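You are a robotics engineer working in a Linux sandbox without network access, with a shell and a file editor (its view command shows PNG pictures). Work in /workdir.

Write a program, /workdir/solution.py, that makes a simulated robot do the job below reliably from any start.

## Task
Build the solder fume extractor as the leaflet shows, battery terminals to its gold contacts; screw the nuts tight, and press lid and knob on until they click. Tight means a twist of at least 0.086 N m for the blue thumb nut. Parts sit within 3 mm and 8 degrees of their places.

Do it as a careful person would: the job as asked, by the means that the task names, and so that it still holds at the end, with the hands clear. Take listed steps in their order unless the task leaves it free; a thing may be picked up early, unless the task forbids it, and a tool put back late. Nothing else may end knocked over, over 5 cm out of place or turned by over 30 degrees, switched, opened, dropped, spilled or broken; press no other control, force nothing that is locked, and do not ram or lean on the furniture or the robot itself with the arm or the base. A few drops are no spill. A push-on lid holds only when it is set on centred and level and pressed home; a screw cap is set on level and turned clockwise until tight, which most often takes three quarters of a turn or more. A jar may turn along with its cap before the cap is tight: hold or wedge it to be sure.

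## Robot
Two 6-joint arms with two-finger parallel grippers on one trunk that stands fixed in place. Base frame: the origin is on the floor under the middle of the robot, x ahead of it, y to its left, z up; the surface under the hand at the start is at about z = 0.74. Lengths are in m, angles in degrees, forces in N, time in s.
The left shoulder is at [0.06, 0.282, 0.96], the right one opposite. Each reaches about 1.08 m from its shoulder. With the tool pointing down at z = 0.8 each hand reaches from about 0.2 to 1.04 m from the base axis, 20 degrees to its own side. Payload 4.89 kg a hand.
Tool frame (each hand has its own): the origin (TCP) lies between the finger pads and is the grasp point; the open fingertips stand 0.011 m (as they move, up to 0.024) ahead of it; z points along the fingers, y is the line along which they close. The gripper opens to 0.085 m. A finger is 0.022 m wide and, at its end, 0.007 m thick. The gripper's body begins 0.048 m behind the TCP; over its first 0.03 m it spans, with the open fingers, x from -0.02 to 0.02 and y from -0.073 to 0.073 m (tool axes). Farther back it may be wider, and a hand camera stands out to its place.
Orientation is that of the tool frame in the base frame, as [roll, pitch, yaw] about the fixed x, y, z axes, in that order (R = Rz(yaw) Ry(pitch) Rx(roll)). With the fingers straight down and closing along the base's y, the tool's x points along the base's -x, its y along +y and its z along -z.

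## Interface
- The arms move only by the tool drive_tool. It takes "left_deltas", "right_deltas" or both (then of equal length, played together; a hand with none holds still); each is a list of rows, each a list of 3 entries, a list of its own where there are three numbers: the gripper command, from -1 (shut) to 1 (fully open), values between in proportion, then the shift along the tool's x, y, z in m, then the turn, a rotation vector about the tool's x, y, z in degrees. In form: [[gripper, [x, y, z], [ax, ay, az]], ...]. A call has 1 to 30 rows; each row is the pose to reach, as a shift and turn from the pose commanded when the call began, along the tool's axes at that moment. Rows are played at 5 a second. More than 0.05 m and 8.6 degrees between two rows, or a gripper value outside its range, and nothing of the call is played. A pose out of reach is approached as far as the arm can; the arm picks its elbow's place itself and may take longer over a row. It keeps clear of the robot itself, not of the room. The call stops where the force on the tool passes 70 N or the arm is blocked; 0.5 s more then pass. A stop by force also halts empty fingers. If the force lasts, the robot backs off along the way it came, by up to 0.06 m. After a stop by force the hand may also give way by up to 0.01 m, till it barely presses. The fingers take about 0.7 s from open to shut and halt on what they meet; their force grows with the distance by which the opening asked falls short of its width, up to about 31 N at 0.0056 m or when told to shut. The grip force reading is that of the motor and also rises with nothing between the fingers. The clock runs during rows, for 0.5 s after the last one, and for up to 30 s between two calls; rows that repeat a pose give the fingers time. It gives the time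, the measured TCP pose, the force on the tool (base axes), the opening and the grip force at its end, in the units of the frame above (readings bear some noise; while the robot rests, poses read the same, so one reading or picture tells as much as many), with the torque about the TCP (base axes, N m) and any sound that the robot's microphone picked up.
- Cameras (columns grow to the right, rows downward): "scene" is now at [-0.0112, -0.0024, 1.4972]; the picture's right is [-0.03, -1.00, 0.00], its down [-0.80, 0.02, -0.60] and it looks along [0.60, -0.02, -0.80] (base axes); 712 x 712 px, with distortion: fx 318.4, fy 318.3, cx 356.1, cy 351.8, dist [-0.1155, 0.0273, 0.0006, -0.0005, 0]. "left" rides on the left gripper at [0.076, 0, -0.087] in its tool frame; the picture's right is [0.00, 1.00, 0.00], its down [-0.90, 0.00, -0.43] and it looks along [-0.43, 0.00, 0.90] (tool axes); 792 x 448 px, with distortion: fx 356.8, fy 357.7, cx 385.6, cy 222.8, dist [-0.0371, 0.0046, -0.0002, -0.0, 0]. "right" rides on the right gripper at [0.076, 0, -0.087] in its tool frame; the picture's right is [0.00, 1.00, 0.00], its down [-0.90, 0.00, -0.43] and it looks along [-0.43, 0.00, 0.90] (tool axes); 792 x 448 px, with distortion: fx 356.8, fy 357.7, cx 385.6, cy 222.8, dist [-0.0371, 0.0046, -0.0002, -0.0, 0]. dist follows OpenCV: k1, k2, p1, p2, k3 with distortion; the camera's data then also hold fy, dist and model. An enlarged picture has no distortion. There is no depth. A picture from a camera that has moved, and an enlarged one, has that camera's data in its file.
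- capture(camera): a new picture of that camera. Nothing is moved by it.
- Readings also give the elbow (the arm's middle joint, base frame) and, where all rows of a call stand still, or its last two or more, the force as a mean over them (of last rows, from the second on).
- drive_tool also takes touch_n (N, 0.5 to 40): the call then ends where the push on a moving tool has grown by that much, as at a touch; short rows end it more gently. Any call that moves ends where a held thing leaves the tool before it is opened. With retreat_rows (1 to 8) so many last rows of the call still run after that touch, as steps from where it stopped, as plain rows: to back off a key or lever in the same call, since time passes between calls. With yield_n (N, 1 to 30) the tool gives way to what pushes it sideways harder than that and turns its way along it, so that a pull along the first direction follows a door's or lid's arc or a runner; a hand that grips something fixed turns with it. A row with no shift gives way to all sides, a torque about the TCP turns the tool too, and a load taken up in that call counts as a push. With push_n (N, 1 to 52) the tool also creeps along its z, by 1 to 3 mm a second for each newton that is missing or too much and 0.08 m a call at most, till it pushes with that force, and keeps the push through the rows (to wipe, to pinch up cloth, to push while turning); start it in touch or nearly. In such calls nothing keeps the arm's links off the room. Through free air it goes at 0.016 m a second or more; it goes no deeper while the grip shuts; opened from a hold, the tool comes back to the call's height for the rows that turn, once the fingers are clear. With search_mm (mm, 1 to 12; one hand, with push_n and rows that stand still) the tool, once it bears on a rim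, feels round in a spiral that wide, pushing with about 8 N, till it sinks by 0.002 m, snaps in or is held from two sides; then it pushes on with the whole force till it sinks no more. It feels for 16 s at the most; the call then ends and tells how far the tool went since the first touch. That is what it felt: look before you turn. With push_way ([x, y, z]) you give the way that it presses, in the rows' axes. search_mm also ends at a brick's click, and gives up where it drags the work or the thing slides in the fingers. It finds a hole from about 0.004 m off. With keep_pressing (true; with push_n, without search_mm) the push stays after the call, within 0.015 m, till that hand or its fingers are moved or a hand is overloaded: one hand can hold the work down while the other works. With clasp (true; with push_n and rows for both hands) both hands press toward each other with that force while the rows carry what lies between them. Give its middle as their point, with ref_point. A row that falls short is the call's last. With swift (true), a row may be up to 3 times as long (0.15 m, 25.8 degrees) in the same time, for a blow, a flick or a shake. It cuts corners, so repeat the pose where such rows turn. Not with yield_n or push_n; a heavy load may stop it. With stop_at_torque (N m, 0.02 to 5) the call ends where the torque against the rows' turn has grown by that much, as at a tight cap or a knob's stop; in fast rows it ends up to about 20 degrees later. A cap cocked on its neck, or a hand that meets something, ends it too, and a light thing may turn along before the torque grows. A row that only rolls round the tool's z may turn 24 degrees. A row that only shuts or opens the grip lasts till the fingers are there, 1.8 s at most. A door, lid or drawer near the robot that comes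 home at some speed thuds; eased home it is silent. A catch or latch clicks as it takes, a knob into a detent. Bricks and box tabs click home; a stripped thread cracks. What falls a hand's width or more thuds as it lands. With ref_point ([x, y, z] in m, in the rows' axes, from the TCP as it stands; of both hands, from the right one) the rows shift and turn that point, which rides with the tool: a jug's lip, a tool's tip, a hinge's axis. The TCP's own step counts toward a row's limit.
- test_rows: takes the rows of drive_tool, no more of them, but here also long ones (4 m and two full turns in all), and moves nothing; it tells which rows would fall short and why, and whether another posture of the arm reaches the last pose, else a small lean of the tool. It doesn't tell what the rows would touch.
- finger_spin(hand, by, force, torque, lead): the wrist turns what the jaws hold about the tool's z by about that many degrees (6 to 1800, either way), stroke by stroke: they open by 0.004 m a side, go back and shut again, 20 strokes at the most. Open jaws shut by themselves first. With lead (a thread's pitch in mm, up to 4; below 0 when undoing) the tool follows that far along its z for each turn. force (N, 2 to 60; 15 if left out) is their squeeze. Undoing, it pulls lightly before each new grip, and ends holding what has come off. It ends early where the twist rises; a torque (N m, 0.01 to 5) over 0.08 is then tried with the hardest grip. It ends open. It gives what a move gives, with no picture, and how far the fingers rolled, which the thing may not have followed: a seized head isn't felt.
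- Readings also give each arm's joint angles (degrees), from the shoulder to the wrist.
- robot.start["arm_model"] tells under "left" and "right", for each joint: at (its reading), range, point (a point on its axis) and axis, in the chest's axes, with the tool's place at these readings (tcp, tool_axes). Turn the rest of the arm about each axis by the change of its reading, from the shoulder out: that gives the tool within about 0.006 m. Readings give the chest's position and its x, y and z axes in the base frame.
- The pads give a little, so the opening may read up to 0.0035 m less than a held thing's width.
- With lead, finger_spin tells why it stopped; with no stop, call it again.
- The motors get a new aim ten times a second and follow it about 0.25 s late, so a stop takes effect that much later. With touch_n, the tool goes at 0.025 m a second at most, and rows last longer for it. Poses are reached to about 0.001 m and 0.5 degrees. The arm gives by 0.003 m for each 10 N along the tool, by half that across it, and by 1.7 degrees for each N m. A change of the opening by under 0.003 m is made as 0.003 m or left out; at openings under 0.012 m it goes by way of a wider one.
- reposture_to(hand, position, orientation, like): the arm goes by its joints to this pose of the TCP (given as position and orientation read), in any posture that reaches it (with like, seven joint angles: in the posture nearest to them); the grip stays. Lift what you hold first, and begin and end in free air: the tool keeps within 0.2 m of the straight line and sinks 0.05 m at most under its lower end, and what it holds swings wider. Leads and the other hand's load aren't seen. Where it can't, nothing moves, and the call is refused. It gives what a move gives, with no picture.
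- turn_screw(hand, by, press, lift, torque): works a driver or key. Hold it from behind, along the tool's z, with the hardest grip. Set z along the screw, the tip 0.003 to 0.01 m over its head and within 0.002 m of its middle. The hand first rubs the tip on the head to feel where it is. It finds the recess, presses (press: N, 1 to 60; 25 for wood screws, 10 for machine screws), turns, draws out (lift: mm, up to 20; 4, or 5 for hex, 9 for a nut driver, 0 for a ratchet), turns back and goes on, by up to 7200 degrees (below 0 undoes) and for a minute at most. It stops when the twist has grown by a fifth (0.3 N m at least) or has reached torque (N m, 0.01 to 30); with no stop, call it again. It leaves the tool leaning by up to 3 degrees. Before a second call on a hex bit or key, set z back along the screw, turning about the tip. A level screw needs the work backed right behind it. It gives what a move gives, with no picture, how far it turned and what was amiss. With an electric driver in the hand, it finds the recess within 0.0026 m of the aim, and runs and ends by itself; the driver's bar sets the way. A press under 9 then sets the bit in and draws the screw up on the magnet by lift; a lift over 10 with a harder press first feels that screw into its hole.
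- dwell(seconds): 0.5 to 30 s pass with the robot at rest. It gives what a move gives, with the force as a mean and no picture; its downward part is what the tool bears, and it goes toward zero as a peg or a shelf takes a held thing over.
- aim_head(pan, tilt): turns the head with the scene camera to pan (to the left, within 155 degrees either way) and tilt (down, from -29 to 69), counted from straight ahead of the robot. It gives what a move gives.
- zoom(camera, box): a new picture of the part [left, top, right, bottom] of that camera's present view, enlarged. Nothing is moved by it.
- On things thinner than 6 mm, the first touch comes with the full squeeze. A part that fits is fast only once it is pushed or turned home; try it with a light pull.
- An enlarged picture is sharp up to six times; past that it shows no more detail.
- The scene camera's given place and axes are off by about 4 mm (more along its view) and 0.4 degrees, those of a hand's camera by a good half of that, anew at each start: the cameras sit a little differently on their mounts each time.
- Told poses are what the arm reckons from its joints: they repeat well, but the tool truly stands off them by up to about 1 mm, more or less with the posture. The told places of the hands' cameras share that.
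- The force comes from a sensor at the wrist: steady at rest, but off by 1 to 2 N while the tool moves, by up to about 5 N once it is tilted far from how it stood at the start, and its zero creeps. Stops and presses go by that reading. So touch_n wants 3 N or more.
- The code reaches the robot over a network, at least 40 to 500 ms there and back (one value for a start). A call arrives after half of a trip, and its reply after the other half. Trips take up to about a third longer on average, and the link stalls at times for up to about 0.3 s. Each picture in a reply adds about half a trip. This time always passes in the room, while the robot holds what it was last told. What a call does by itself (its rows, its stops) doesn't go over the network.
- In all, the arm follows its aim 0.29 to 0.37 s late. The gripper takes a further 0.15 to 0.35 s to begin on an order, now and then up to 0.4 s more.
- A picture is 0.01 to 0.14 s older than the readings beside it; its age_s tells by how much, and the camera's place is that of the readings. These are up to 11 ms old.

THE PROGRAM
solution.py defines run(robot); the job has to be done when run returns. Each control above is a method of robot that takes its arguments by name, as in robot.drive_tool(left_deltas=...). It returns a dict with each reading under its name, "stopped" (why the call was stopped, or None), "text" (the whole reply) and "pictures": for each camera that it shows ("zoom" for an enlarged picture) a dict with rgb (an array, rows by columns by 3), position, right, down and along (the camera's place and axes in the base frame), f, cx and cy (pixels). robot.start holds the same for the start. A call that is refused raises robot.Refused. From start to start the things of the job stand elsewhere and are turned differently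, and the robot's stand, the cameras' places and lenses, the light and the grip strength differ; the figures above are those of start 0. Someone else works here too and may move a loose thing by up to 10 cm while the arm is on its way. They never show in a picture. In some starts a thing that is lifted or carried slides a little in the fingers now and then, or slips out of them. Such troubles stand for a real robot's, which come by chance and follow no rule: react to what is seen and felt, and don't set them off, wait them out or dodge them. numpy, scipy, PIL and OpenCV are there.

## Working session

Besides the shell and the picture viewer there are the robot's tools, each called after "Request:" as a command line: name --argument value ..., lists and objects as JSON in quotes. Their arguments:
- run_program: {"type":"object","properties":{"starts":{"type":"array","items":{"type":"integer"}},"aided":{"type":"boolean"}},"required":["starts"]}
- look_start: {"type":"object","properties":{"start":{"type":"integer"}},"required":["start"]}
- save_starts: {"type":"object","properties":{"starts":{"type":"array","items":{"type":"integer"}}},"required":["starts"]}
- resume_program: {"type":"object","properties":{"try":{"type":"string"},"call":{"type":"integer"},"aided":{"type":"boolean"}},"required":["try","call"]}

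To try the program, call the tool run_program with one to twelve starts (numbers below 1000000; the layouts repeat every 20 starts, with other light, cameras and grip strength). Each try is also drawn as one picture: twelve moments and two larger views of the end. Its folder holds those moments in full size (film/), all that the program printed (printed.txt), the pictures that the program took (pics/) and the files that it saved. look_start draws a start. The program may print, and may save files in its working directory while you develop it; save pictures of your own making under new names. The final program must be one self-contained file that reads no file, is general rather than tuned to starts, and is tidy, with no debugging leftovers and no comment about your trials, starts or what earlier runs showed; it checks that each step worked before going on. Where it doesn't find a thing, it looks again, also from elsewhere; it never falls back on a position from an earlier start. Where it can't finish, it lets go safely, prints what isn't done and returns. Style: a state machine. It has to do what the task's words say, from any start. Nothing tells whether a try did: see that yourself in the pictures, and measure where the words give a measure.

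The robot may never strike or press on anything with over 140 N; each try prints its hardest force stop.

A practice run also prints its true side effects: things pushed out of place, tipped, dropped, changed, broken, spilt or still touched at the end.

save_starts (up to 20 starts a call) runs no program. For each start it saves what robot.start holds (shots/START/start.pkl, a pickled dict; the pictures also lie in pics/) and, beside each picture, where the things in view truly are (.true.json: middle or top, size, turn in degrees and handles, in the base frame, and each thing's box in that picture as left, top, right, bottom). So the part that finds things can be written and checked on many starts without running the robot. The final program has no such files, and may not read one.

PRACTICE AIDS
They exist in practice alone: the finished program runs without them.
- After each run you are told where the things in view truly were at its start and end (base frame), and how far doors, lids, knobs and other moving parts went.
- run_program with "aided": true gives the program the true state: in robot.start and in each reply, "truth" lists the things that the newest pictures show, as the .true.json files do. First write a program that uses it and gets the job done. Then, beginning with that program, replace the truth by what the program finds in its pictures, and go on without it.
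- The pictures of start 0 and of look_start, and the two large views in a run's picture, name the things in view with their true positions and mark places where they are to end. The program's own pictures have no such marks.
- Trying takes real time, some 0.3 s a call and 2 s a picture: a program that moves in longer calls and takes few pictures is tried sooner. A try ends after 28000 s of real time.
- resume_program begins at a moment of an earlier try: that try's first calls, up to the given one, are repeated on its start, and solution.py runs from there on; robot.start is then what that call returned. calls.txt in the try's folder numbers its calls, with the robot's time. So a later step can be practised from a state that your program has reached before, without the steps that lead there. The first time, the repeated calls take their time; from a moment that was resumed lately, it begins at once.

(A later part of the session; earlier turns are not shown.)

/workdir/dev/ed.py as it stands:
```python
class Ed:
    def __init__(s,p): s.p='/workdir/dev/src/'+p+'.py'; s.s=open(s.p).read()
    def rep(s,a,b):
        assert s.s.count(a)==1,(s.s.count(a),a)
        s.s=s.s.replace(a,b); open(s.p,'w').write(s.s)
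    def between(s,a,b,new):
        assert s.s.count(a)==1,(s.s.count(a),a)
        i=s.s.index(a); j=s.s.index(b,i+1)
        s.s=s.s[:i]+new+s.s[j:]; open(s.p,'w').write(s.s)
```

```bash
cd /workdir/dev; sed -n 330,702p src/e_job.py
```

```text
        self.loose.append((part, place))
        self.goal = self.grasp_pose(yaw + (wrap(yaw_of(place) - yaw, 90) if part.symmetry else 0))
        return self.grasp

    def grasp(self):
        part = self.part
        self.rest = turn([0, 0, yaw_of(self.at) - yaw_of(self.goal)])
        self.take(self.goal, part.width * MM, (part.height - part.tips) * MM)
        return self.carry

    def take(self, goal, width, depth):
        """Feels the fingers down by the depth to the goal, grips the part and lifts it."""
        hand = self.hand
        hand.move(goal @ pose([0, 0, -depth - 8 * MM]))
        self.failed_grasps.append(goal)
        hand.feel(goal, 3 * MM)
        expect(hand.pose[2, 3] < goal[2, 3] + 3 * MM, "a finger met something on the way down")
        hand.settle(goal, 0.6 * MM)
        hand.seize(width)
        expect(hand.holds(), "the fingers didn't close on it")
        self.failed_grasps.pop()
        self.held = inverse(hand.pose) @ self.forget()
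        self.misses = 0
        self.sounds.clear()
        hand.move(shifted(hand.pose, UP * 0.03), stride=0.01)

    def check_hold(self):
        expect(self.hand.holds(), "it has left the fingers")

    def see_held(self):
        """Measures how the part sits in the fingers, where it may have slid. Gives the view, or None."""
        hand, part = self.hand, self.part
        self.check_hold()
        view = hand.look(part.corners(hand.pose @ self.held, 9))
        guess, swing = hand.pose @ self.held, 2 if part.symmetry else 0
        freedom = (2, 2, 2, 0.15, 0.15, swing)
        fits = [locate(view, part.shape, view.deeper(guess, rise), 2 * MM, swing, freedom)
                for rise in (0, -2.5, 2.5)]
        if best_of(fits)[1] < 0.9:
            shifts = grid(1.2 * MM, 0.008, 0.0025, 0.018) @ hand.pose[:3, :3].T
            turns = grid(4, 0, 24, 0) @ hand.pose[:3, :3].T
            fits += [refine([view], part.shape, start, (3, 3, 3, 3, 3, swing), 2 * MM)
                     for _, start in ranked([view], part.shape, guess, shifts, turns, 1.2 * MM, 6, 2 * MM)]
        place, share = best_of(fits, guess)
        if share < FAIR:
            return None
        self.held = inverse(hand.pose) @ place
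        view.blockers.append((part.shape, place))
        return view

    # ---- putting it on

    def over_seat(self, height):
        """The tool's pose that has the part's underside so many mm above the table, over its seat."""
        spot = MM * np.array([*self.step.seat[:2], height])
        return self.base @ level(spot, self.twist) @ inverse(self.held)

    def height(self):
        """How many mm above the table the held part's underside is."""
        return ((self.hand.pose @ self.held)[2, 3] - self.base[2, 3]) / MM

    def carry(self):
        """Takes the part to a place high over its seat and finds the base from there."""
        hand = self.hand
        self.twist = self.placement(hand, self.held)[1]
        hand.travel(self.over_seat(135))
        self.check_hold()
        expect(self.see_base(reach=0.015), "the base isn't where it was")
        return self.align

    def align(self):
        """Brings the part just over its guide, measuring part and base from the same place."""
        hand, hover = self.hand, self.part.entry + 8
        hand.move(self.over_seat(max(self.height(), hover)))
        for _ in range(4):
            touched = hand.feel(self.over_seat(hover), 5 * MM)
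            if touched:
                hand.move(shifted(hand.pose, UP * 0.008))
            close_view = self.see_held()
            expect(close_view, "it doesn't sit in the fingers as it should")
            expect(self.see_base(close_view=close_view), "the base isn't where it was")
            if gap(hand.pose, self.over_seat(hover)) < 4 * MM and not touched:
                return self.insert
        raise Trouble("it doesn't keep still over its seat")

    def insert(self):
        """Lowers the part by feel; where it catches on its guide, eases it on."""
        hand, step, entry = self.hand, self.step, self.part.entry
        rest = step.seat[2] + step.proud
        if hand.feel(self.over_seat(entry + 2), 2 * MM):
            return self.retry
        hand.settle(self.over_seat(entry + 2), 0.35 * MM)
        for _ in range(4):
            touched = (self.sink(entry - 5, MM) or self.sink(rest + 3, 3 * MM)
                       or self.sink(step.seat[2] - 5, MM))
            self.check_hold()
            caught = self.height()
            if not touched or caught < rest + 2:
                return self.press if step.fixing == "press" else self.release
            hand.push(8, 4)
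            if self.height() > caught - 1.5 and self.misses:
                hand.push(8, 3, search_mm=3)
            hand.relax()
            if self.height() > caught - 1.5:
                break
        return self.retry

    def sink(self, height, stride):
        """Lowers the part to this height, unless it touches before. Gives whether it did."""
        drop = (self.height() - height) * MM
        return drop > 0 and self.hand.feel(shifted(self.hand.pose, -UP * drop), stride)

    def retry(self):
        """Lifts a part that didn't go on, to line it up again."""
        self.misses += 1
        self.hand.move(shifted(self.hand.pose, UP * (self.part.entry + 8 - self.height()) * MM), stride=0.005)
        expect(self.misses <= 3, "it doesn't go on")
        return self.align

    def press(self):
        """Pushes the held part home till it clicks."""
        if self.misses:
            self.hand.push(PRESS[0], 3, search_mm=3)
        self.push_home()
        if not self.home and self.see_held() and self.height() > self.part.entry - 3:
            return self.retry
        return self.release

    def push_home(self):
        for force in PRESS:
            if not self.hand.heard("snap", "click"):
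                self.hand.push(force, 8)
        self.hand.relax()
        self.home = self.hand.heard("snap", "click")

    def release(self):
        hand = self.hand
        hand.work_fingers((self.part.width + 8) * MM)
        self.at, self.held, self.placed = hand.pose @ self.held, None, True
        hand.move(hand.above(hand.pose, max(0.875, hand.pose[2, 3] + 0.03)), stride=0.015)
        return self.verify

    def seat_views(self):
        """Yields close views of the seat from one side after another, with the base measured anew."""
        hand = self.hand
        for yaw in (None, 0, 70, -70):
            if yaw is not None:
                hand.set_opening(FULL_OPENING)
                hand.travel(hand.viewpoint(self.seat[:3, 3], yaw, 0.21))
            elif gap(hand.pose, self.seat) > 0.02:
                continue
            if self.see_base(reach=8 * MM):
                yield hand.look(self.part.corners(self.seat, 12), [(self.assembly.shape, self.base)])

    def see_placed(self, view):
        """Measures the part at its seat. Gives whether it is there."""
        part = self.part
        swing, play = 3 if part.symmetry else 0, 0.1 if part is NUT else 1
        fits = [locate(view, part.shape, shifted(self.seat, UP * rise * MM), play * 2 * MM, swing,
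                       (play, play, 4, 1, 1, swing)) for rise in (0, 4, 9)]
        place, share = best_of(fits, self.seat)
        if share < SEATED or likeness(view, part.shape, part.colour, place) < FAINT:
            return False
        self.at = place
        return True

    def sits(self):
        """Whether the part was last seen fit to stay on its seat, or to be screwed or pressed home."""
        off, symmetry = inverse(self.seat) @ self.at, self.part.symmetry
        slack = 2.0 if self.step.fixing == "lay" else 3.5
        skew = max(tilt_of(off), abs(wrap(yaw_of(off), symmetry)) if symmetry else 0)
        return max(gap(off, pose()) / MM, off[2, 3] / MM - self.step.proud, skew / 2) < slack

    def verify(self):
        """Looks whether the part sits as it should, and sends for what is still to be done to it."""
        step, part = self.step, self.part
        self.placed = any(map(self.see_placed, self.seat_views())) or self.home
        self.fallen = not self.placed
        expect(self.placed, "it isn't on its seat")
        if not (self.home or step.fixing == "lay" and self.sits()):
            self.fixings += 1
            expect(self.fixings <= 5, "it doesn't go home")
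            if not self.sits():
                return self.reclaim
            return self.screw if step.fixing == "screw" else self.tamp
        self.assembly.shape.cover(part.shape, step.seat, with_edges=False)
        self.rigid.cover(part.shape, step.seat, with_edges=step.fixing != "lay")
        self.todo.pop(0)
        self.begin_step()
        return (self.resume() or self.survey) if self.todo else self.finish

    def screw(self):
        """Takes the nut on its stud and turns it down till it is tight."""
        hand, opening = self.hand, (NUT.width + 9) * MM
        rise = max(0.0, self.step.proud - PITCH * self.rolled / 360) + NUT.tips + 0.5
        goal = downward(self.seat[:3, 3] + UP * (rise * MM + finger_reach(NUT.width * MM)), 90)
        hand.set_opening(opening)
        hand.move(shifted(goal, UP * 0.025))
        expect(not hand.feel(goal, 3 * MM), "a finger met something on the way down")
        hand.settle(goal, 0.35 * MM)
        for _ in range(3):
            reply = self.robot.finger_spin(hand=hand.side, by=1440, force=15, torque=NUT_TORQUE, lead=PITCH)
            stopped = hand.read(reply)
            self.rolled += reply["fingers rolled"]
            if stopped:
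                break
        self.home = "torque" in (stopped or "") and self.rolled > LEAST_TURN
        hand.work_fingers(opening)
        hand.move(shifted(hand.pose, UP * 0.03), stride=0.015)
        hand.move(downward(hand.pose[:3, 3], 0))
        return self.verify

    def tamp(self):
        """Presses a part that is on, but not home, with the tips of the shut fingers."""
        hand = self.hand
        spot = apply(self.at, UP * self.part.height * MM) + UP * finger_reach(0)
        goal = downward(spot, wrap(yaw_of(self.base), 180))
        hand.set_opening(0)
        hand.travel(shifted(goal, UP * 0.015))
        hand.feel(shifted(goal, -UP * 0.005), MM)
        self.push_home()
        hand.move(hand.above(hand.pose, 0.875), stride=0.015)
        hand.work_fingers(FULL_OPENING)
        return self.verify

    # ---- righting a part that has fallen

    def lookouts(self):
        """Yields sights of the table: of where the part was lost, of all of it, then piece by piece."""
        yield self.hand_sights(self.at[:3, 3])
        yield self.head_sights()
        yield from self.scouting()

    def suspects(self):
        """Yields what may be the fallen part, each as the view that shows it and a pose."""
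        shape, tried = self.part.shape, []
        step = max(2 * MM, shape.extent() / 11)
        cell = grid(step, CELL / 2, CELL / 2, 0) + UP * shape.cores[0][2:4].min()
        ledges = [*apply(self.base, MM * np.array(LEDGES)),
                  *(apply(at, UP * part.height * MM) for part, at in self.loose if gap(at, self.at) < 0.08)]
        for sights in self.lookouts():
            finds = []
            for view, cells in sights:
                view.blockers += self.things()
                for middle in (*cells, *ledges):
                    place, merit = search_fallen([view], self.part, middle + cell, step, range(0, 181, 30))
                    if merit > FAINT and self.in_bounds(place):
                        finds.append((merit - 2 * gap(place, self.at), view, place))
            for _, view, place in sorted(finds, key=lambda find: -find[0])[:3]:
                if all(np.linalg.norm(place[:3, 3] - at) > 0.015 for at in tried):
                    tried.append(place[:3, 3])
                    yield view, place

    def examine(self, first_view, guess):
        """Looks closely at a suspect from the two sides that show it best. Gives its pose and merit."""
        shape, back = self.part.shape, inverse(self.base)
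        middle = pose(apply(guess, shape.middle()))
        hand = self.reach_for(middle[:3, 3])
        if hand.mount_error is None:
            self.calibrate()
        step, size = max(1.5 * MM, shape.extent() / 12), shape.extent() / MM + 15
        line = [first_view.deeper(middle, rise) for rise in np.arange(-30, 31, step / MM)]
        line = [spot for spot in line if spot[2, 3] > TABLE]
        frame = np.vstack([around(end, size, size, 0, 0) for end in (line[0], line[-1])])

        def cost(tool):
            eye = (back @ tool @ hand.mount)[:3, 3]
            hidden = self.assembly.shape.hides(apply(back @ guess, shape.skin()), eye, 0)
            return 5 * hidden.mean() + self.awkwardness(hand, tool, 1)

        views = []
        tools = [self.vantage(middle[:3, 3], yaw, 0.23) for yaw in (0, 70, -70, 135, -135)]
        for tool in sorted(tools, key=cost)[:2]:
            hand.travel(tool)
            views.append(hand.look(frame, self.things()))
        spots = np.vstack([apply(spot, grid(step, 0.013, 0.013, 0)) for spot in line])
        hunch = UP + self.at[:3, 2] * [6, 6, 0]     # strong if it was just laid on its side
        return search_fallen(views, self.part, spots, step, range(0, 181, 15), hunch)

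    def see_tray(self):
        """Looks whether the rim of a tray is near the part."""
        self.tray, spot = [], np.array([*self.at[:2, 3], TABLE])
        view = self.hand.look(around(level(spot), 150, 150, 0, 10), self.things())
        rough = [locate(view, TRAY, level(spot + [x, y, 0]), 0.07, 9, (10, 10, 0, 0, 0, 4))[0]
                 for x, y in product((-0.07, 0.07), repeat=2)]
        fits = [locate(view, TRAY, place, 0.01, 3, (3, 3, 0, 0, 0, 2))[0] for place in rough]
        place, score = best_of((place, contrast(view, TRAY, place)[1]) for place in fits)
        if score > SURE:
            self.tray = [(TRAY, place)]

    def seek(self):
        """Finds the fallen part and how it lies: on its seat, or anywhere about."""
        view = next(self.seat_views(), None)
        expect(view, "the base isn't where it was")
        if not self.see_placed(view):
            finds = (self.examine(*suspect) for suspect in self.suspects())
            self.at = next((place for place, merit in finds if merit > LIKELY), None)
            if self.at is None:
                print(f"{self.part.name}: it is nowhere to be seen")
                return self.finish
            self.see_tray()
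        in_doubt = self.step.fixing == "lay" and self.setbacks > 2
        return self.verify if self.sits() and not in_doubt else self.reclaim

    def reclaim(self):
        """Goes for a part that was found out of its place."""
        self.placed, self.fallen = False, tilt_of(self.at) > 4
        if self.fallen:
            return self.pick_up
        self.at = level(self.at[:3, 3], yaw_of(self.at))
        self.loose.append((self.part, self.at))
        return self.measure

    def pick_up(self):
        """Takes the fallen part in the way that brings it nearest to standing upright."""
        self.rightings += 1
        expect(self.rightings <= 7, "it doesn't stay upright")
        options = []
        for cost, tool, width, rest in righting_grasps(self.part, self.at):
            room = self.clearance(tool, width + 10 * MM)
            for hand in self.hands:
                extra = self.doubt(tool) + 1.5 * self.awkwardness(hand, tool, room) - (hand is self.hand)
                options.append((cost + extra, hand, tool, width, rest))
        _, hand, tool, width, self.rest = min(options, key=lambda option: option[0])
        self.use(hand).set_opening(width + 10 * MM)
        hand.travel(shifted(tool @ pose([0, 0, -0.04]), UP * 0.02))
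        self.take(tool, width, FINGER_DEPTH)
        return self.set_down

    def set_down(self):
        """Sets the held part on the bare table in front of the trays, with the wrist well above it."""
        hand, shape = self.hand, self.part.shape
        axes = turn([0, 0, 80 * hand.sign]) @ self.rest
        offset = [*(-axes @ shape.middle())[:2], -(shape.rims[:, :3] @ axes[2]).min()]
        spots = [np.array([self.base[0, 3] - back, hand.sign * aside, TABLE])
                 for back, aside in product((0.2, 0.25), (0.06, 0.12))]
        goals = [pose(spot + offset, axes) @ inverse(self.held) for spot in spots]
        goal = max(goals, key=lambda tool: min(self.clearance(tool, FULL_OPENING), 0.01))
        hand.travel(shifted(goal, UP * 0.04))
        self.check_hold()
        if not hand.feel(shifted(goal, UP * 0.005), 3 * MM):
            hand.feel(shifted(goal, -UP * 0.008), MM)
        hand.work_fingers(hand.width + 14 * MM)
        self.at, self.held = goal @ self.held, None
        hand.move(shifted(hand.pose @ pose([0, 0, -0.05]), UP * 0.01), stride=0.01)
        return self.seek

    # ---- setbacks and the end

    def recover(self):
        """Backs off after a setback and picks up the work from what is known."""
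        hand = self.hand
        if self.held is not None and not hand.holds():
            self.at, self.held, self.fallen = hand.pose @ self.held, None, True
        if self.held is None:
            hand.work_fingers(hand.opening + 8 * MM)
        elif not self.base_lost and self.setbacks > 1:
            self.fallen = True
        hand.move(hand.above(hand.pose), stride=0.015)
        near_by = self.base_lost and self.base is not None and self.setbacks % 2
        return self.resume() or (self.scout if near_by else self.survey)

    def finish(self):
        """Puts down what is still held and takes the hands away."""
        if self.held is not None and self.hand.holds():
            self.set_down()
        for hand in sorted(self.hands, key=lambda hand: hand is not self.hand):
            hand.park()
        return None


def run(robot):
    Job(robot).run()
```

```bash
cd /workdir/dev; cat src/b_view.py
```

```text
# ----------------------------------------------------------------- vision

# Ranges of hue (degrees), saturation, and brightness relative to the picture's median.
COLOURS = {
    "black": ((0, 360), (0, 0.5), (0, 0.66)),
    "grey": ((0, 360), (0, 0.33), (0.55, 1.7)),
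    "white": ((0, 360), (0, 0.28), (1.22, 99)),
    "pale": ((0, 360), (0, 0.28), (0.7, 99)),
    "brass": ((32, 55), (0.45, 1), (0.4, 99)),
    "orange": ((12, 38), (0.5, 1), (0, 99)),
    "yellow": ((36, 70), (0.3, 1), (0.9, 99)),
    "green": ((110, 170), (0.22, 1), (0, 99)),
    "blue": ((205, 232), (0.52, 1), (0, 99)),
}


class View:
    """An enlarged picture, the camera's pose, and the things that may be in the way."""

    def __init__(self, picture, mount_error=None, blockers=()):
        axes = np.column_stack([picture["right"], picture["down"], picture["along"]])
        self.told = pose(picture["position"], Rotation.from_matrix(axes).as_matrix())
        self.camera = self.told if mount_error is None else self.told @ mount_error
        self.focal = float(picture["f"])
        self.centre = np.array([picture["cx"], picture["cy"]], float)
        self.rgb = np.asarray(picture["rgb"])[..., :3]
        self.size = np.array(self.rgb.shape[1::-1])
        self.tones = cv2.GaussianBlur(self.rgb.astype(np.float32), (0, 0), 1.0) + 25
        self.blockers = list(blockers)
        self._fields, self._paints = {}, {}

    def project(self, points):
        local = apply(inverse(self.camera), points)
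        return self.focal * local[..., :2] / np.maximum(local[..., 2:], 0.01) + self.centre

    def scale(self, point):
        """Pixels per metre at a point."""
        return self.focal / max(apply(inverse(self.camera), point)[2], 0.01)

    def deeper(self, place, rise):
        """A pose moved along the line of sight till it is so many mm higher."""
        sight = place[:3, 3] - self.camera[:3, 3]
        return shifted(place, sight / sight[2] * rise * MM)

    def inside(self, pixels, border=0):
        return ((pixels >= border) & (pixels <= self.size - 1 - border)).all(-1)

    def pick(self, image, pixels):
        spot = np.clip(np.rint(pixels), 0, self.size - 1).astype(np.int32)
        return image[spot[..., 1], spot[..., 0]]

    def blocked(self, points):
        hidden = np.zeros(len(points), bool)
        for shape, place in self.blockers:
            back = inverse(place)
            hidden |= shape.hides(apply(back, points), apply(back, self.camera[:3, 3]), 0.8 * MM)
        return hidden

    def edges(self, shape, place):
        """The points of a shape's edges that show here, and their tangents."""
        eye = apply(inverse(place), self.camera[:3, 3])
        local, tangents = shape.edges(eye)
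        points = apply(place, local)
        shown = self.inside(self.project(points), 3) & ~shape.hides(local, eye, -0.4 * MM)
        shown &= ~self.blocked(points)
        return points[shown], tangents[shown] @ place[:3, :3].T

    def normals(self, points, tangents):
        along = unit(self.project(points + MM * tangents) - self.project(points))
        return along[..., ::-1] * [-1, 1]

    def field(self, blur):
        """Edge strength and direction (as a doubled angle), spread over so many pixels."""
        blur = round(max(blur, 0.5) * 2) / 2
        if blur not in self._fields:
            across = cv2.Sobel(np.log(self.tones), cv2.CV_32F, 1, 0) / 8
            down = cv2.Sobel(np.log(self.tones), cv2.CV_32F, 0, 1) / 8
            power = (across ** 2 + down ** 2).sum(2) + 0.03 ** 2
            doubled = np.dstack([(across ** 2 - down ** 2).sum(2), 2 * (across * down).sum(2)])
            spread = cv2.GaussianBlur(doubled / power[..., None], (0, 0), blur)
            self._fields[blur] = spread * np.hypot(1.0, blur / 1.8)
        return self._fields[blur]

    def paint(self, colour):
        """Where the picture has this colour, as ones among zeros."""
        if colour not in self._paints:
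            hue, saturation, value = cv2.split(cv2.cvtColor((self.tones - 25) / 255, cv2.COLOR_RGB2HSV))
            mask = np.ones(hue.shape, np.float32)
            for channel, (low, high) in zip((hue, saturation, value / np.median(value)), COLOURS[colour]):
                mask *= (channel >= low) & (channel <= high)
            self._paints[colour] = mask
        return self._paints[colour]

    def offsets(self, pixels, normals, reach):
        """How far along each normal the best edge lies, in pixels, and how strong it is."""
        steps = np.arange(-np.ceil(reach) - 2, np.ceil(reach) + 2.1, 0.5)
        spots = pixels[:, None] + steps[:, None] * normals[:, None]
        beside = normals[:, None, ::-1] * [-1, 1]
        profile = sum(cv2.remap(self.tones, lane, None, cv2.INTER_LINEAR, borderMode=cv2.BORDER_REPLICATE)
                      for lane in np.float32([spots - 2 * beside, spots, spots + 2 * beside]))
        profile /= profile.mean(1, keepdims=True)
        slope = np.linalg.norm(profile[:, 3:] - profile[:, :-3], axis=2) / 1.5
        places = (steps[3:] + steps[:-3]) / 2
        peak = (slope[:, 1:-1] >= slope[:, :-2]) & (slope[:, 1:-1] >= slope[:, 2:])
        merit = peak * np.sqrt(slope[:, 1:-1]) * np.exp(-(places[1:-1] / reach) ** 2)
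        rows, best = np.arange(len(pixels)), merit.argmax(1) + 1
        left, top, right = slope[rows, best - 1], slope[rows, best], slope[rows, best + 1]
        fine = np.clip(0.5 * (left - right) / np.minimum(left - 2 * top + right, -1e-9), -1, 1)
        return places[best] + 0.5 * fine, top * (merit.max(1) > 0)


def edge_equations(view, shape, place, reach):
    """Linear equations that draw a shape's edges on to those of a picture.

    Gives the derivatives by the shape's pose, the misses in metres, their
    weights, and the share of the edges that already fit.
    """
    points, tangents = view.edges(shape, place)
    if len(points) < 8:
        return np.zeros((0, 6)), np.zeros(0), np.zeros(0), 0.0
    normals = view.normals(points, tangents)
    scale = view.scale(points.mean(0))
    reach = max(reach * scale, 2.0)
    misses, strength = view.offsets(view.project(points), normals, reach)
    local = apply(inverse(view.camera), points)
    slope = np.column_stack([normals, -(normals * local[:, :2]).sum(1) / local[:, 2]])
    slope = (slope * view.focal / local[:, 2:] / scale) @ view.camera[:3, :3].T
    rows = np.hstack([slope, np.cross(points - place[:3, 3], slope)])
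    weights = strength ** 2 / (strength ** 2 + 0.03 ** 2) / (1 + (misses / (0.4 * reach)) ** 2) ** 2
    fitting = (strength > 0.012) & (np.abs(misses) < max(0.35 * MM * scale, 1.2))
    return rows, misses / scale, weights, float(fitting.mean())


def nudged(frame, step):
    """A pose after a small shift and turn (radians) in base axes."""
    return pose(frame[:3, 3] + step[:3], turn(np.degrees(step[3:])) @ frame[:3, :3])


def refine(views, shape, place, freedom, reach=1.5 * MM):
    """Fits a pose to the edges in the views; gives it and the share of edges that fit.

    freedom holds how far the pose may well be off: x, y, z in mm and turns in degrees.
    """
    spread = np.array([*np.multiply(freedom[:3], MM), *np.radians(freedom[3:])]) + 1e-9
    moved, share = np.zeros(6), 0.0
    for fraction in (1, 1, 0.7, 0.5, 0.35, 0.35, 0.3):
        normal, target, shares = np.diag(spread ** -2.0), -moved / spread ** 2, []
        for view in views:
            rows, misses, weights, fitting = edge_equations(
                view, shape, place, max(reach * fraction, 0.45 * MM))
            weights = weights * 60 / max(len(weights), 60) / (0.15 * MM) ** 2
            normal += rows.T @ (rows * weights[:, None])
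            target += rows.T @ (misses * weights)
            shares.append(fitting)
        step = np.linalg.solve(normal, target)
        place, moved, share = nudged(place, step), moved + step, float(np.mean(shares))
    return place, share


def edge_scores(view, points, tangents, shifts, reach):
    """How well the edge points lie within reach of edges of the picture after each of the shifts."""
    field = view.field(reach * view.scale(points.mean(0) + shifts.mean(0)))
    normals = view.normals(points + shifts.mean(0), tangents)
    doubled = np.column_stack([normals[:, 0] ** 2 - normals[:, 1] ** 2, 2 * normals.prod(1)])
    local = np.float32(apply(inverse(view.camera), points).T)
    scores = []
    for block in np.array_split(np.float32(shifts @ view.camera[:3, :3]), len(shifts) // 500 + 1):
        right, down, depth = block.T[..., None] + local[:, None]
        scale = view.focal / np.maximum(depth, 0.01)
        found = cv2.remap(field, right * scale + float(view.centre[0]), down * scale + float(view.centre[1]),
                          cv2.INTER_NEAREST)
        scores.append(found.reshape(len(block), -1) @ doubled.ravel() / len(points))
    return np.concatenate(scores)


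def grid(step, *reaches):
    """Shifts along x, y and z, a step apart, out to the reaches."""
    axes = [np.arange(-int(r / step), int(r / step) + 1) * step for r in reaches]
    return np.stack(np.meshgrid(*axes, indexing="ij"), -1).reshape(-1, 3)


def ranked(views, shape, place, shifts, turns, reach, count, apart):
    """The few best of a pose's shifted and turned copies, as (score, pose).

    Turns are rotation vectors. Copies that look less than `apart` (m) from a better one are left out.
    """
    scores = np.zeros((len(turns), len(shifts)))
    for (k, vector), view in product(enumerate(turns), views):
        points, tangents = view.edges(shape, turned(place, vector, shape.middle()))
        few = slice(None, None, len(points) // 150 + 1)
        scores[k] += -1 if len(points) < 8 else edge_scores(view, points[few], tangents[few], shifts, reach)
    spots = views[0].project(place[:3, 3] + shifts) / views[0].scale(place[:3, 3])
    best = []
    while not best or (len(best) < count and scores.max() > 0):
        k, j = np.unravel_index(scores.argmax(), scores.shape)
        best.append((scores[k, j], shifted(turned(place, turns[k], shape.middle()), shifts[j])))
        alike = np.abs(wrap(np.linalg.norm(turns - turns[k], axis=1))) < 25
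        scores[np.ix_(alike, np.linalg.norm(spots - spots[j], axis=1) < apart)] = -1.0
    return best


def best_of(fits, guess=None):
    """The best of some fits. With a guess, those that are higher, lower or tilted count for less."""
    def merit(fit):
        if guess is None:
            return fit[1]
        off = inverse(guess) @ fit[0]
        return fit[1] - min(0.015 * abs(off[2, 3]) / MM, 0.08) - 0.006 * tilt_of(off)

    return max(fits, key=merit)


def locate(view, shape, guess, reach, swing, freedom):
    """Finds a thing within a reach (m) and a swing (degrees) of a guess; gives pose and fit."""
    step = max(reach / 14, 0.5 * MM, 0.8 / view.scale(guess[:3, 3]))
    turns = grid(np.degrees(1.5 * step / shape.extent()), 0, 0, swing)
    starts = ranked([view], shape, guess, grid(step, reach, reach, 0), turns, step, 3, 1.6 * step)
    return best_of(refine([view], shape, start, freedom, max(1.5 * step, 1.2 * MM)) for _, start in starts)


def likeness(view, shape, colour, place):
    """From 0 to 1: how far a thing at this pose is in sight, has its colours, and ends there."""
    eye = apply(inverse(place), view.camera[:3, 3])

    def in_sight(local, slant=0.0):
        for side in {-slant, slant}:
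            local = local[~shape.hides(local, eye + UP * side * np.linalg.norm(eye), -0.4 * MM)]
        points = apply(place, local)
        return points, view.inside(view.project(points)) & ~view.blocked(points)

    def painted(local, paint, slant=0.0):
        points, seen = in_sight(local, slant)
        return view.pick(view.paint(paint), view.project(points[seen])).mean() if seen.sum() > 4 else None

    points, seen = in_sight(shape.edges(eye)[0])
    fill = painted(shape.skin(), colour)
    if fill is None or seen.sum() < 8:
        return 0.0
    hull = cv2.convexHull(view.project(points[seen]).astype(np.float32))[:, 0]
    halo = np.linspace(hull, np.roll(hull, 1, axis=0), 5, endpoint=False).reshape(-1, 2)
    halo += unit(halo - hull.mean(0)) * 4 * MM * view.scale(place[:3, 3])
    spill = view.pick(view.paint(colour), halo).mean() - {"grey": 1.0, "black": 0.6}.get(colour, 0.05)
    patches = [painted(local, paint, 0.25) for paint, local in shape.patches]
    return float(min(1, seen.mean() / 0.8) * min(1, fill / 0.42) * np.clip(1 - 1.5 * spill, 0, 1)
                 * min([1.0] + [0.4 + share for share in patches if share is not None]))


def search(view, part, centres, cell, count):
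    """The likeliest poses of a part in square cells of the table, as (merit, pose), best first."""
    shape, hits = part.shape, []
    step = max(2.2 * MM, shape.extent() / 18)
    turns = grid(np.degrees(2 * step / shape.extent()), 0, 0, part.symmetry / 2)
    radius, height = 0.9 * shape.cores[0][2:4].min(), 0.8 * shape.cores[0][6]
    ring = np.array([[radius * np.cos(a), radius * np.sin(a), height] for a in np.arange(12) * np.pi / 6])
    for centre in centres:
        spots = centre + grid(step, cell / 2, cell / 2, 0)
        spots = spots[view.inside(view.project(spots), 10) & ~view.blocked(spots + UP * height)]
        spots = spots[view.pick(view.paint(part.colour), view.project(spots[:, None] + ring)).mean(1) > 0.4]
        if len(spots):
            middle = spots.mean(0)
            for score, place in ranked([view], shape, pose(middle), spots - middle, turns, step, 5, 14 * MM):
                hits.append((score * likeness(view, shape, part.colour, place), place))
    finds = []
    reach, swing = (2.4 * step, 4) if part.symmetry else (1.2 * step, 0)
    for _, start in sorted(hits, key=lambda hit: -hit[0])[:count + 4]:
        place, share = locate(view, shape, start, reach, 4 * swing, (3, 3, 1, 0, 0, swing))
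        finds.append((share * likeness(view, shape, part.colour, place), place))
    return sorted(finds, key=lambda find: -find[0])


def attitudes(tilt, symmetry):
    """Rotation vectors, 15 degrees apart, for the ways in which a part can lie at this tilt."""
    count = int(23.9 * np.sin(np.radians(tilt))) + 1
    angles = [(360 * k / count, tilt, spin) for k in range(count)
              for spin in range(0, min(symmetry, 180) or 1, 15)]
    return Rotation.from_euler("ZYZ", angles, degrees=True).as_rotvec(degrees=True)


def flips(shape, place):
    """A pose, and the three in which the shape is turned half round about an axis of its own."""
    return [turned(place, place[:3, :3] @ vector, shape.middle()) for vector in 180 * np.eye(4, 3, -1)]


def contrast(view, shape, place, inset=-1.0):
    """How sharply the picture shows those edges that lie further than the inset within the side walls.

    Gives their share of all edges, and a score that is 0 on a plain ground and about 1 on clear edges.
    """
    points, tangents = view.edges(shape, place)
    within = shape.inset(apply(inverse(place), points)) > inset
    if not within.any():
        return 0.0, 0.0
    return within.mean(), edge_scores(view, points[within], tangents[within], np.zeros((1, 3)), 0)[0]


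def search_fallen(views, part, spots, step, tilts, hunch=UP):
    """The likeliest pose of a part that lies any way up about one of the spots, and its merit.

    Where the pictures leave it open, its top is taken to face the way of the hunch.
    """
    shape, size = part.shape, part.shape.cores[0][2:4].min()
    for view in views:
        near = view.project(spots[:, None] + grid(0.45 * size, size, size, 0))
        spots = spots[(view.pick(view.paint(part.colour), near).mean(1) > 0.25)
                      & view.inside(view.project(spots), 10) & ~view.blocked(spots)]
    if not len(spots):
        return None, 0.0

    def looks(place):
        skin = apply(place, shape.skin())
        room = np.min([thing.distance(apply(inverse(at), skin)) for thing, at in views[0].blockers], axis=0)
        sunk = (room < -2 * MM).mean()
        return max(0, 1 - 3 * sunk) * np.mean([likeness(view, shape, part.colour, place) for view in views])

    hits, finds, middle = [], [], spots.mean(0)
    for tilt in tilts:
        for _, start in ranked(views, shape, pose(middle - shape.middle()), spots - middle,
                               attitudes(tilt, part.symmetry), step, 3, 2 * step):
            place, share = refine(views, shape, start, (3, 3, 3, 8, 8, 8), 1.5 * step)
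            hits.append((share * max(map(looks, flips(shape, place))), place))
    for _, hit in sorted(hits, key=lambda hit: -hit[0])[:4]:
        for start in flips(shape, hit):
            place, share = refine(views, shape, start, (3, 3, 3, 5, 5, 5))
            marks = [contrast(view, shape, place, 1.2 * MM) for view in views]
            telltale = np.mean([2 * portion * (score - 0.25) for portion, score in marks])
            finds.append(((share + telltale + 0.02 * hunch @ place[:3, 2]) * looks(place), share, place))
    _, share, place = max(finds, key=lambda find: find[0])
    return place, min(share, np.mean([contrast(view, shape, place)[1] for view in views])) * looks(place)


def find_leaflet(views):
    """The pose of the standing leaflet's front foot, the near side of the largest white area; or None."""
    spots = grid(2.5 * MM, 0.2, 0.45, 0) + [0.82, 0, TABLE]
    spots = spots.reshape(len(np.unique(spots[:, 0])), -1, 3)
    white = np.zeros(spots.shape[:2], np.uint8)
    for view in views:
        pixels = view.project(spots)
        white |= view.inside(pixels) & (view.pick(view.paint("white"), pixels) > 0)
    white = cv2.morphologyEx(white, cv2.MORPH_CLOSE, np.ones((3, 7)))
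    white = cv2.morphologyEx(white, cv2.MORPH_OPEN, np.ones((1, 7)))
    areas = cv2.findContours(white, cv2.RETR_EXTERNAL, cv2.CHAIN_APPROX_SIMPLE)[0]
    if not areas:
        return None
    hull = cv2.approxPolyDP(max(map(cv2.convexHull, areas), key=cv2.contourArea), 4, True)[:, 0]
    corners = spots[hull[:, 1], hull[:, 0]]
    sides = [(a, b) for a, b in zip(corners, np.roll(corners, 1, axis=0)) if abs(a[1] - b[1]) > 0.1]
    if not sides:
        return None
    a, b = min(sides, key=lambda side: side[0][0] + side[1][0])
    foot = level(a, -np.degrees(np.arctan((a[0] - b[0]) / (a[1] - b[1]))))
    behind, along, _ = apply(inverse(foot), spots[white > 0]).T
    along = along[(behind > -MM) & (behind < 0.08)]
    return foot @ pose([0, (along.min() + along.max()) / 2, 0])


def calibrate(sightings):
    """How a camera sits on its mount, from where it saw one resting thing from several sides.

    A sighting is a view and the thing's pose as fitted freely in that view alone.
    Gives the camera's pose relative to the told one, and the largest miss left, in m.
    """
    marks = MM * np.array([[x, y, z] for x in (-70, -15, 70) for y in (-35, 35) for z in (22, 60)])
    pixels = [view.project(apply(place, marks)) for view, place in sightings]
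    first = sightings[0][1]

    def mount(guess):
        return pose(guess[:3] * MM, turn(guess[3:6]))

    def misses(guess):
        place = level([*(first[:2, 3] + guess[6:8] * MM), TABLE], yaw_of(first) + guess[8])
        out = []
        for (view, _), seen in zip(sightings, pixels):
            local = apply(inverse(view.told @ mount(guess)) @ place, marks)
            out.append((local[:, :2] - (seen - view.centre) / view.focal * local[:, 2:]).ravel() / MM)
        return np.concatenate(out + [0.2 * guess[:6] / [3, 3, 3, 0.3, 0.3, 0.3]])

    best = least_squares(misses, np.zeros(9), loss="soft_l1", f_scale=0.2)
    return mount(best.x), float(np.abs(best.fun[:-6]).max()) * MM
```

```bash
cd /workdir/dev; python3 - <<'E'
from ed import Ed
Ed('e_job').rep("except (Trouble, self.robot.Refused) as trouble:", "except (Trouble, self.robot.Refused, ValueError, IndexError, cv2.error) as trouble:")
E
cat build.py; (time OMP_NUM_THREADS=1 python3 t_head.py src) 2>&1 | tail -40
```

```text
import sys,pickle
src=''.join(open(f'/workdir/dev/src/{f}.py').read() for f in ('a_geom','b_view','c_parts','d_hand','e_job'))
if 'final' not in sys.argv:
    spy=open('/workdir/dev/src/z_spy.py').read()
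    if len(sys.argv)>2:
        S=pickle.load(open(f'/workdir/runs/{sys.argv[1]}/snaps.pkl','rb'))
        spy=spy.replace('RESUME=None','RESUME=%r'%S[int(sys.argv[2])])
    src+=spy
    for extra in sys.argv[3:]: src+=open(extra).read()
open('/workdir/solution.py','w').write(src)
compile(src,'s','exec')
100 n 12 base 4 mm -0.4 deg z 742 max off 6 t 15 []
101 n 12 base 8 mm -0.7 deg z 743 max off 12 t 17 []
102 n 12 base 6 mm -0.2 deg z 740 max off 8 t 15 []
103 n 12 base 0 mm -0.4 deg z 740 max off 4 t 15 []
104 n 12 base 4 mm 0.0 deg z 738 max off 7 t 15 []
105 n 12 base 8 mm -0.2 deg z 742 max off 13 t 16 []
106 n 12 base 2 mm -0.1 deg z 737 max off 8 t 15 []
107 n 12 base 4 mm 0.3 deg z 741 max off 9 t 13 []
108 n 12 base 7 mm 0.3 deg z 743 max off 8 t 16 []
109 n 12 base 2 mm -0.1 deg z 739 max off 4 t 14 []
110 n 12 base 8 mm -0.2 deg z 742 max off 13 t 14 []
111 n 12 base 16 mm -0.5 deg z 744 max off 18 t 16 []
112 n 12 base 1 mm -0.1 deg z 741 max off 5 t 15 []
113 n 12 base 2 mm -0.0 deg z 737 max off 5 t 17 []
114 n 12 base 3 mm -0.2 deg z 741 max off 5 t 15 []
115 n 12 base 4 mm 0.4 deg z 741 max off 9 t 17 []
116 n 12 base 7 mm 0.2 deg z 741 max off 7 t 17 []
117 n 12 base 1 mm 0.3 deg z 741 max off 5 t 18 []
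118 n 12 base 4 mm -0.0 deg z 740 max off 5 t 16 []
119 n 12 base 11 mm -0.1 deg z 731 max off 19 t 18 []
120 n 12 base 3 mm 0.3 deg z 739 max off 9 t 16 []
121 n 12 base 7 mm -0.1 deg z 742 max off 10 t 15 []
122 n 12 base 4 mm -0.6 deg z 739 max off 8 t 16 []
123 n 12 base 8 mm -0.3 deg z 742 max off 8 t 16 []

real	3m18.801s
user	6m17.122s
sys	0m4.464s
```

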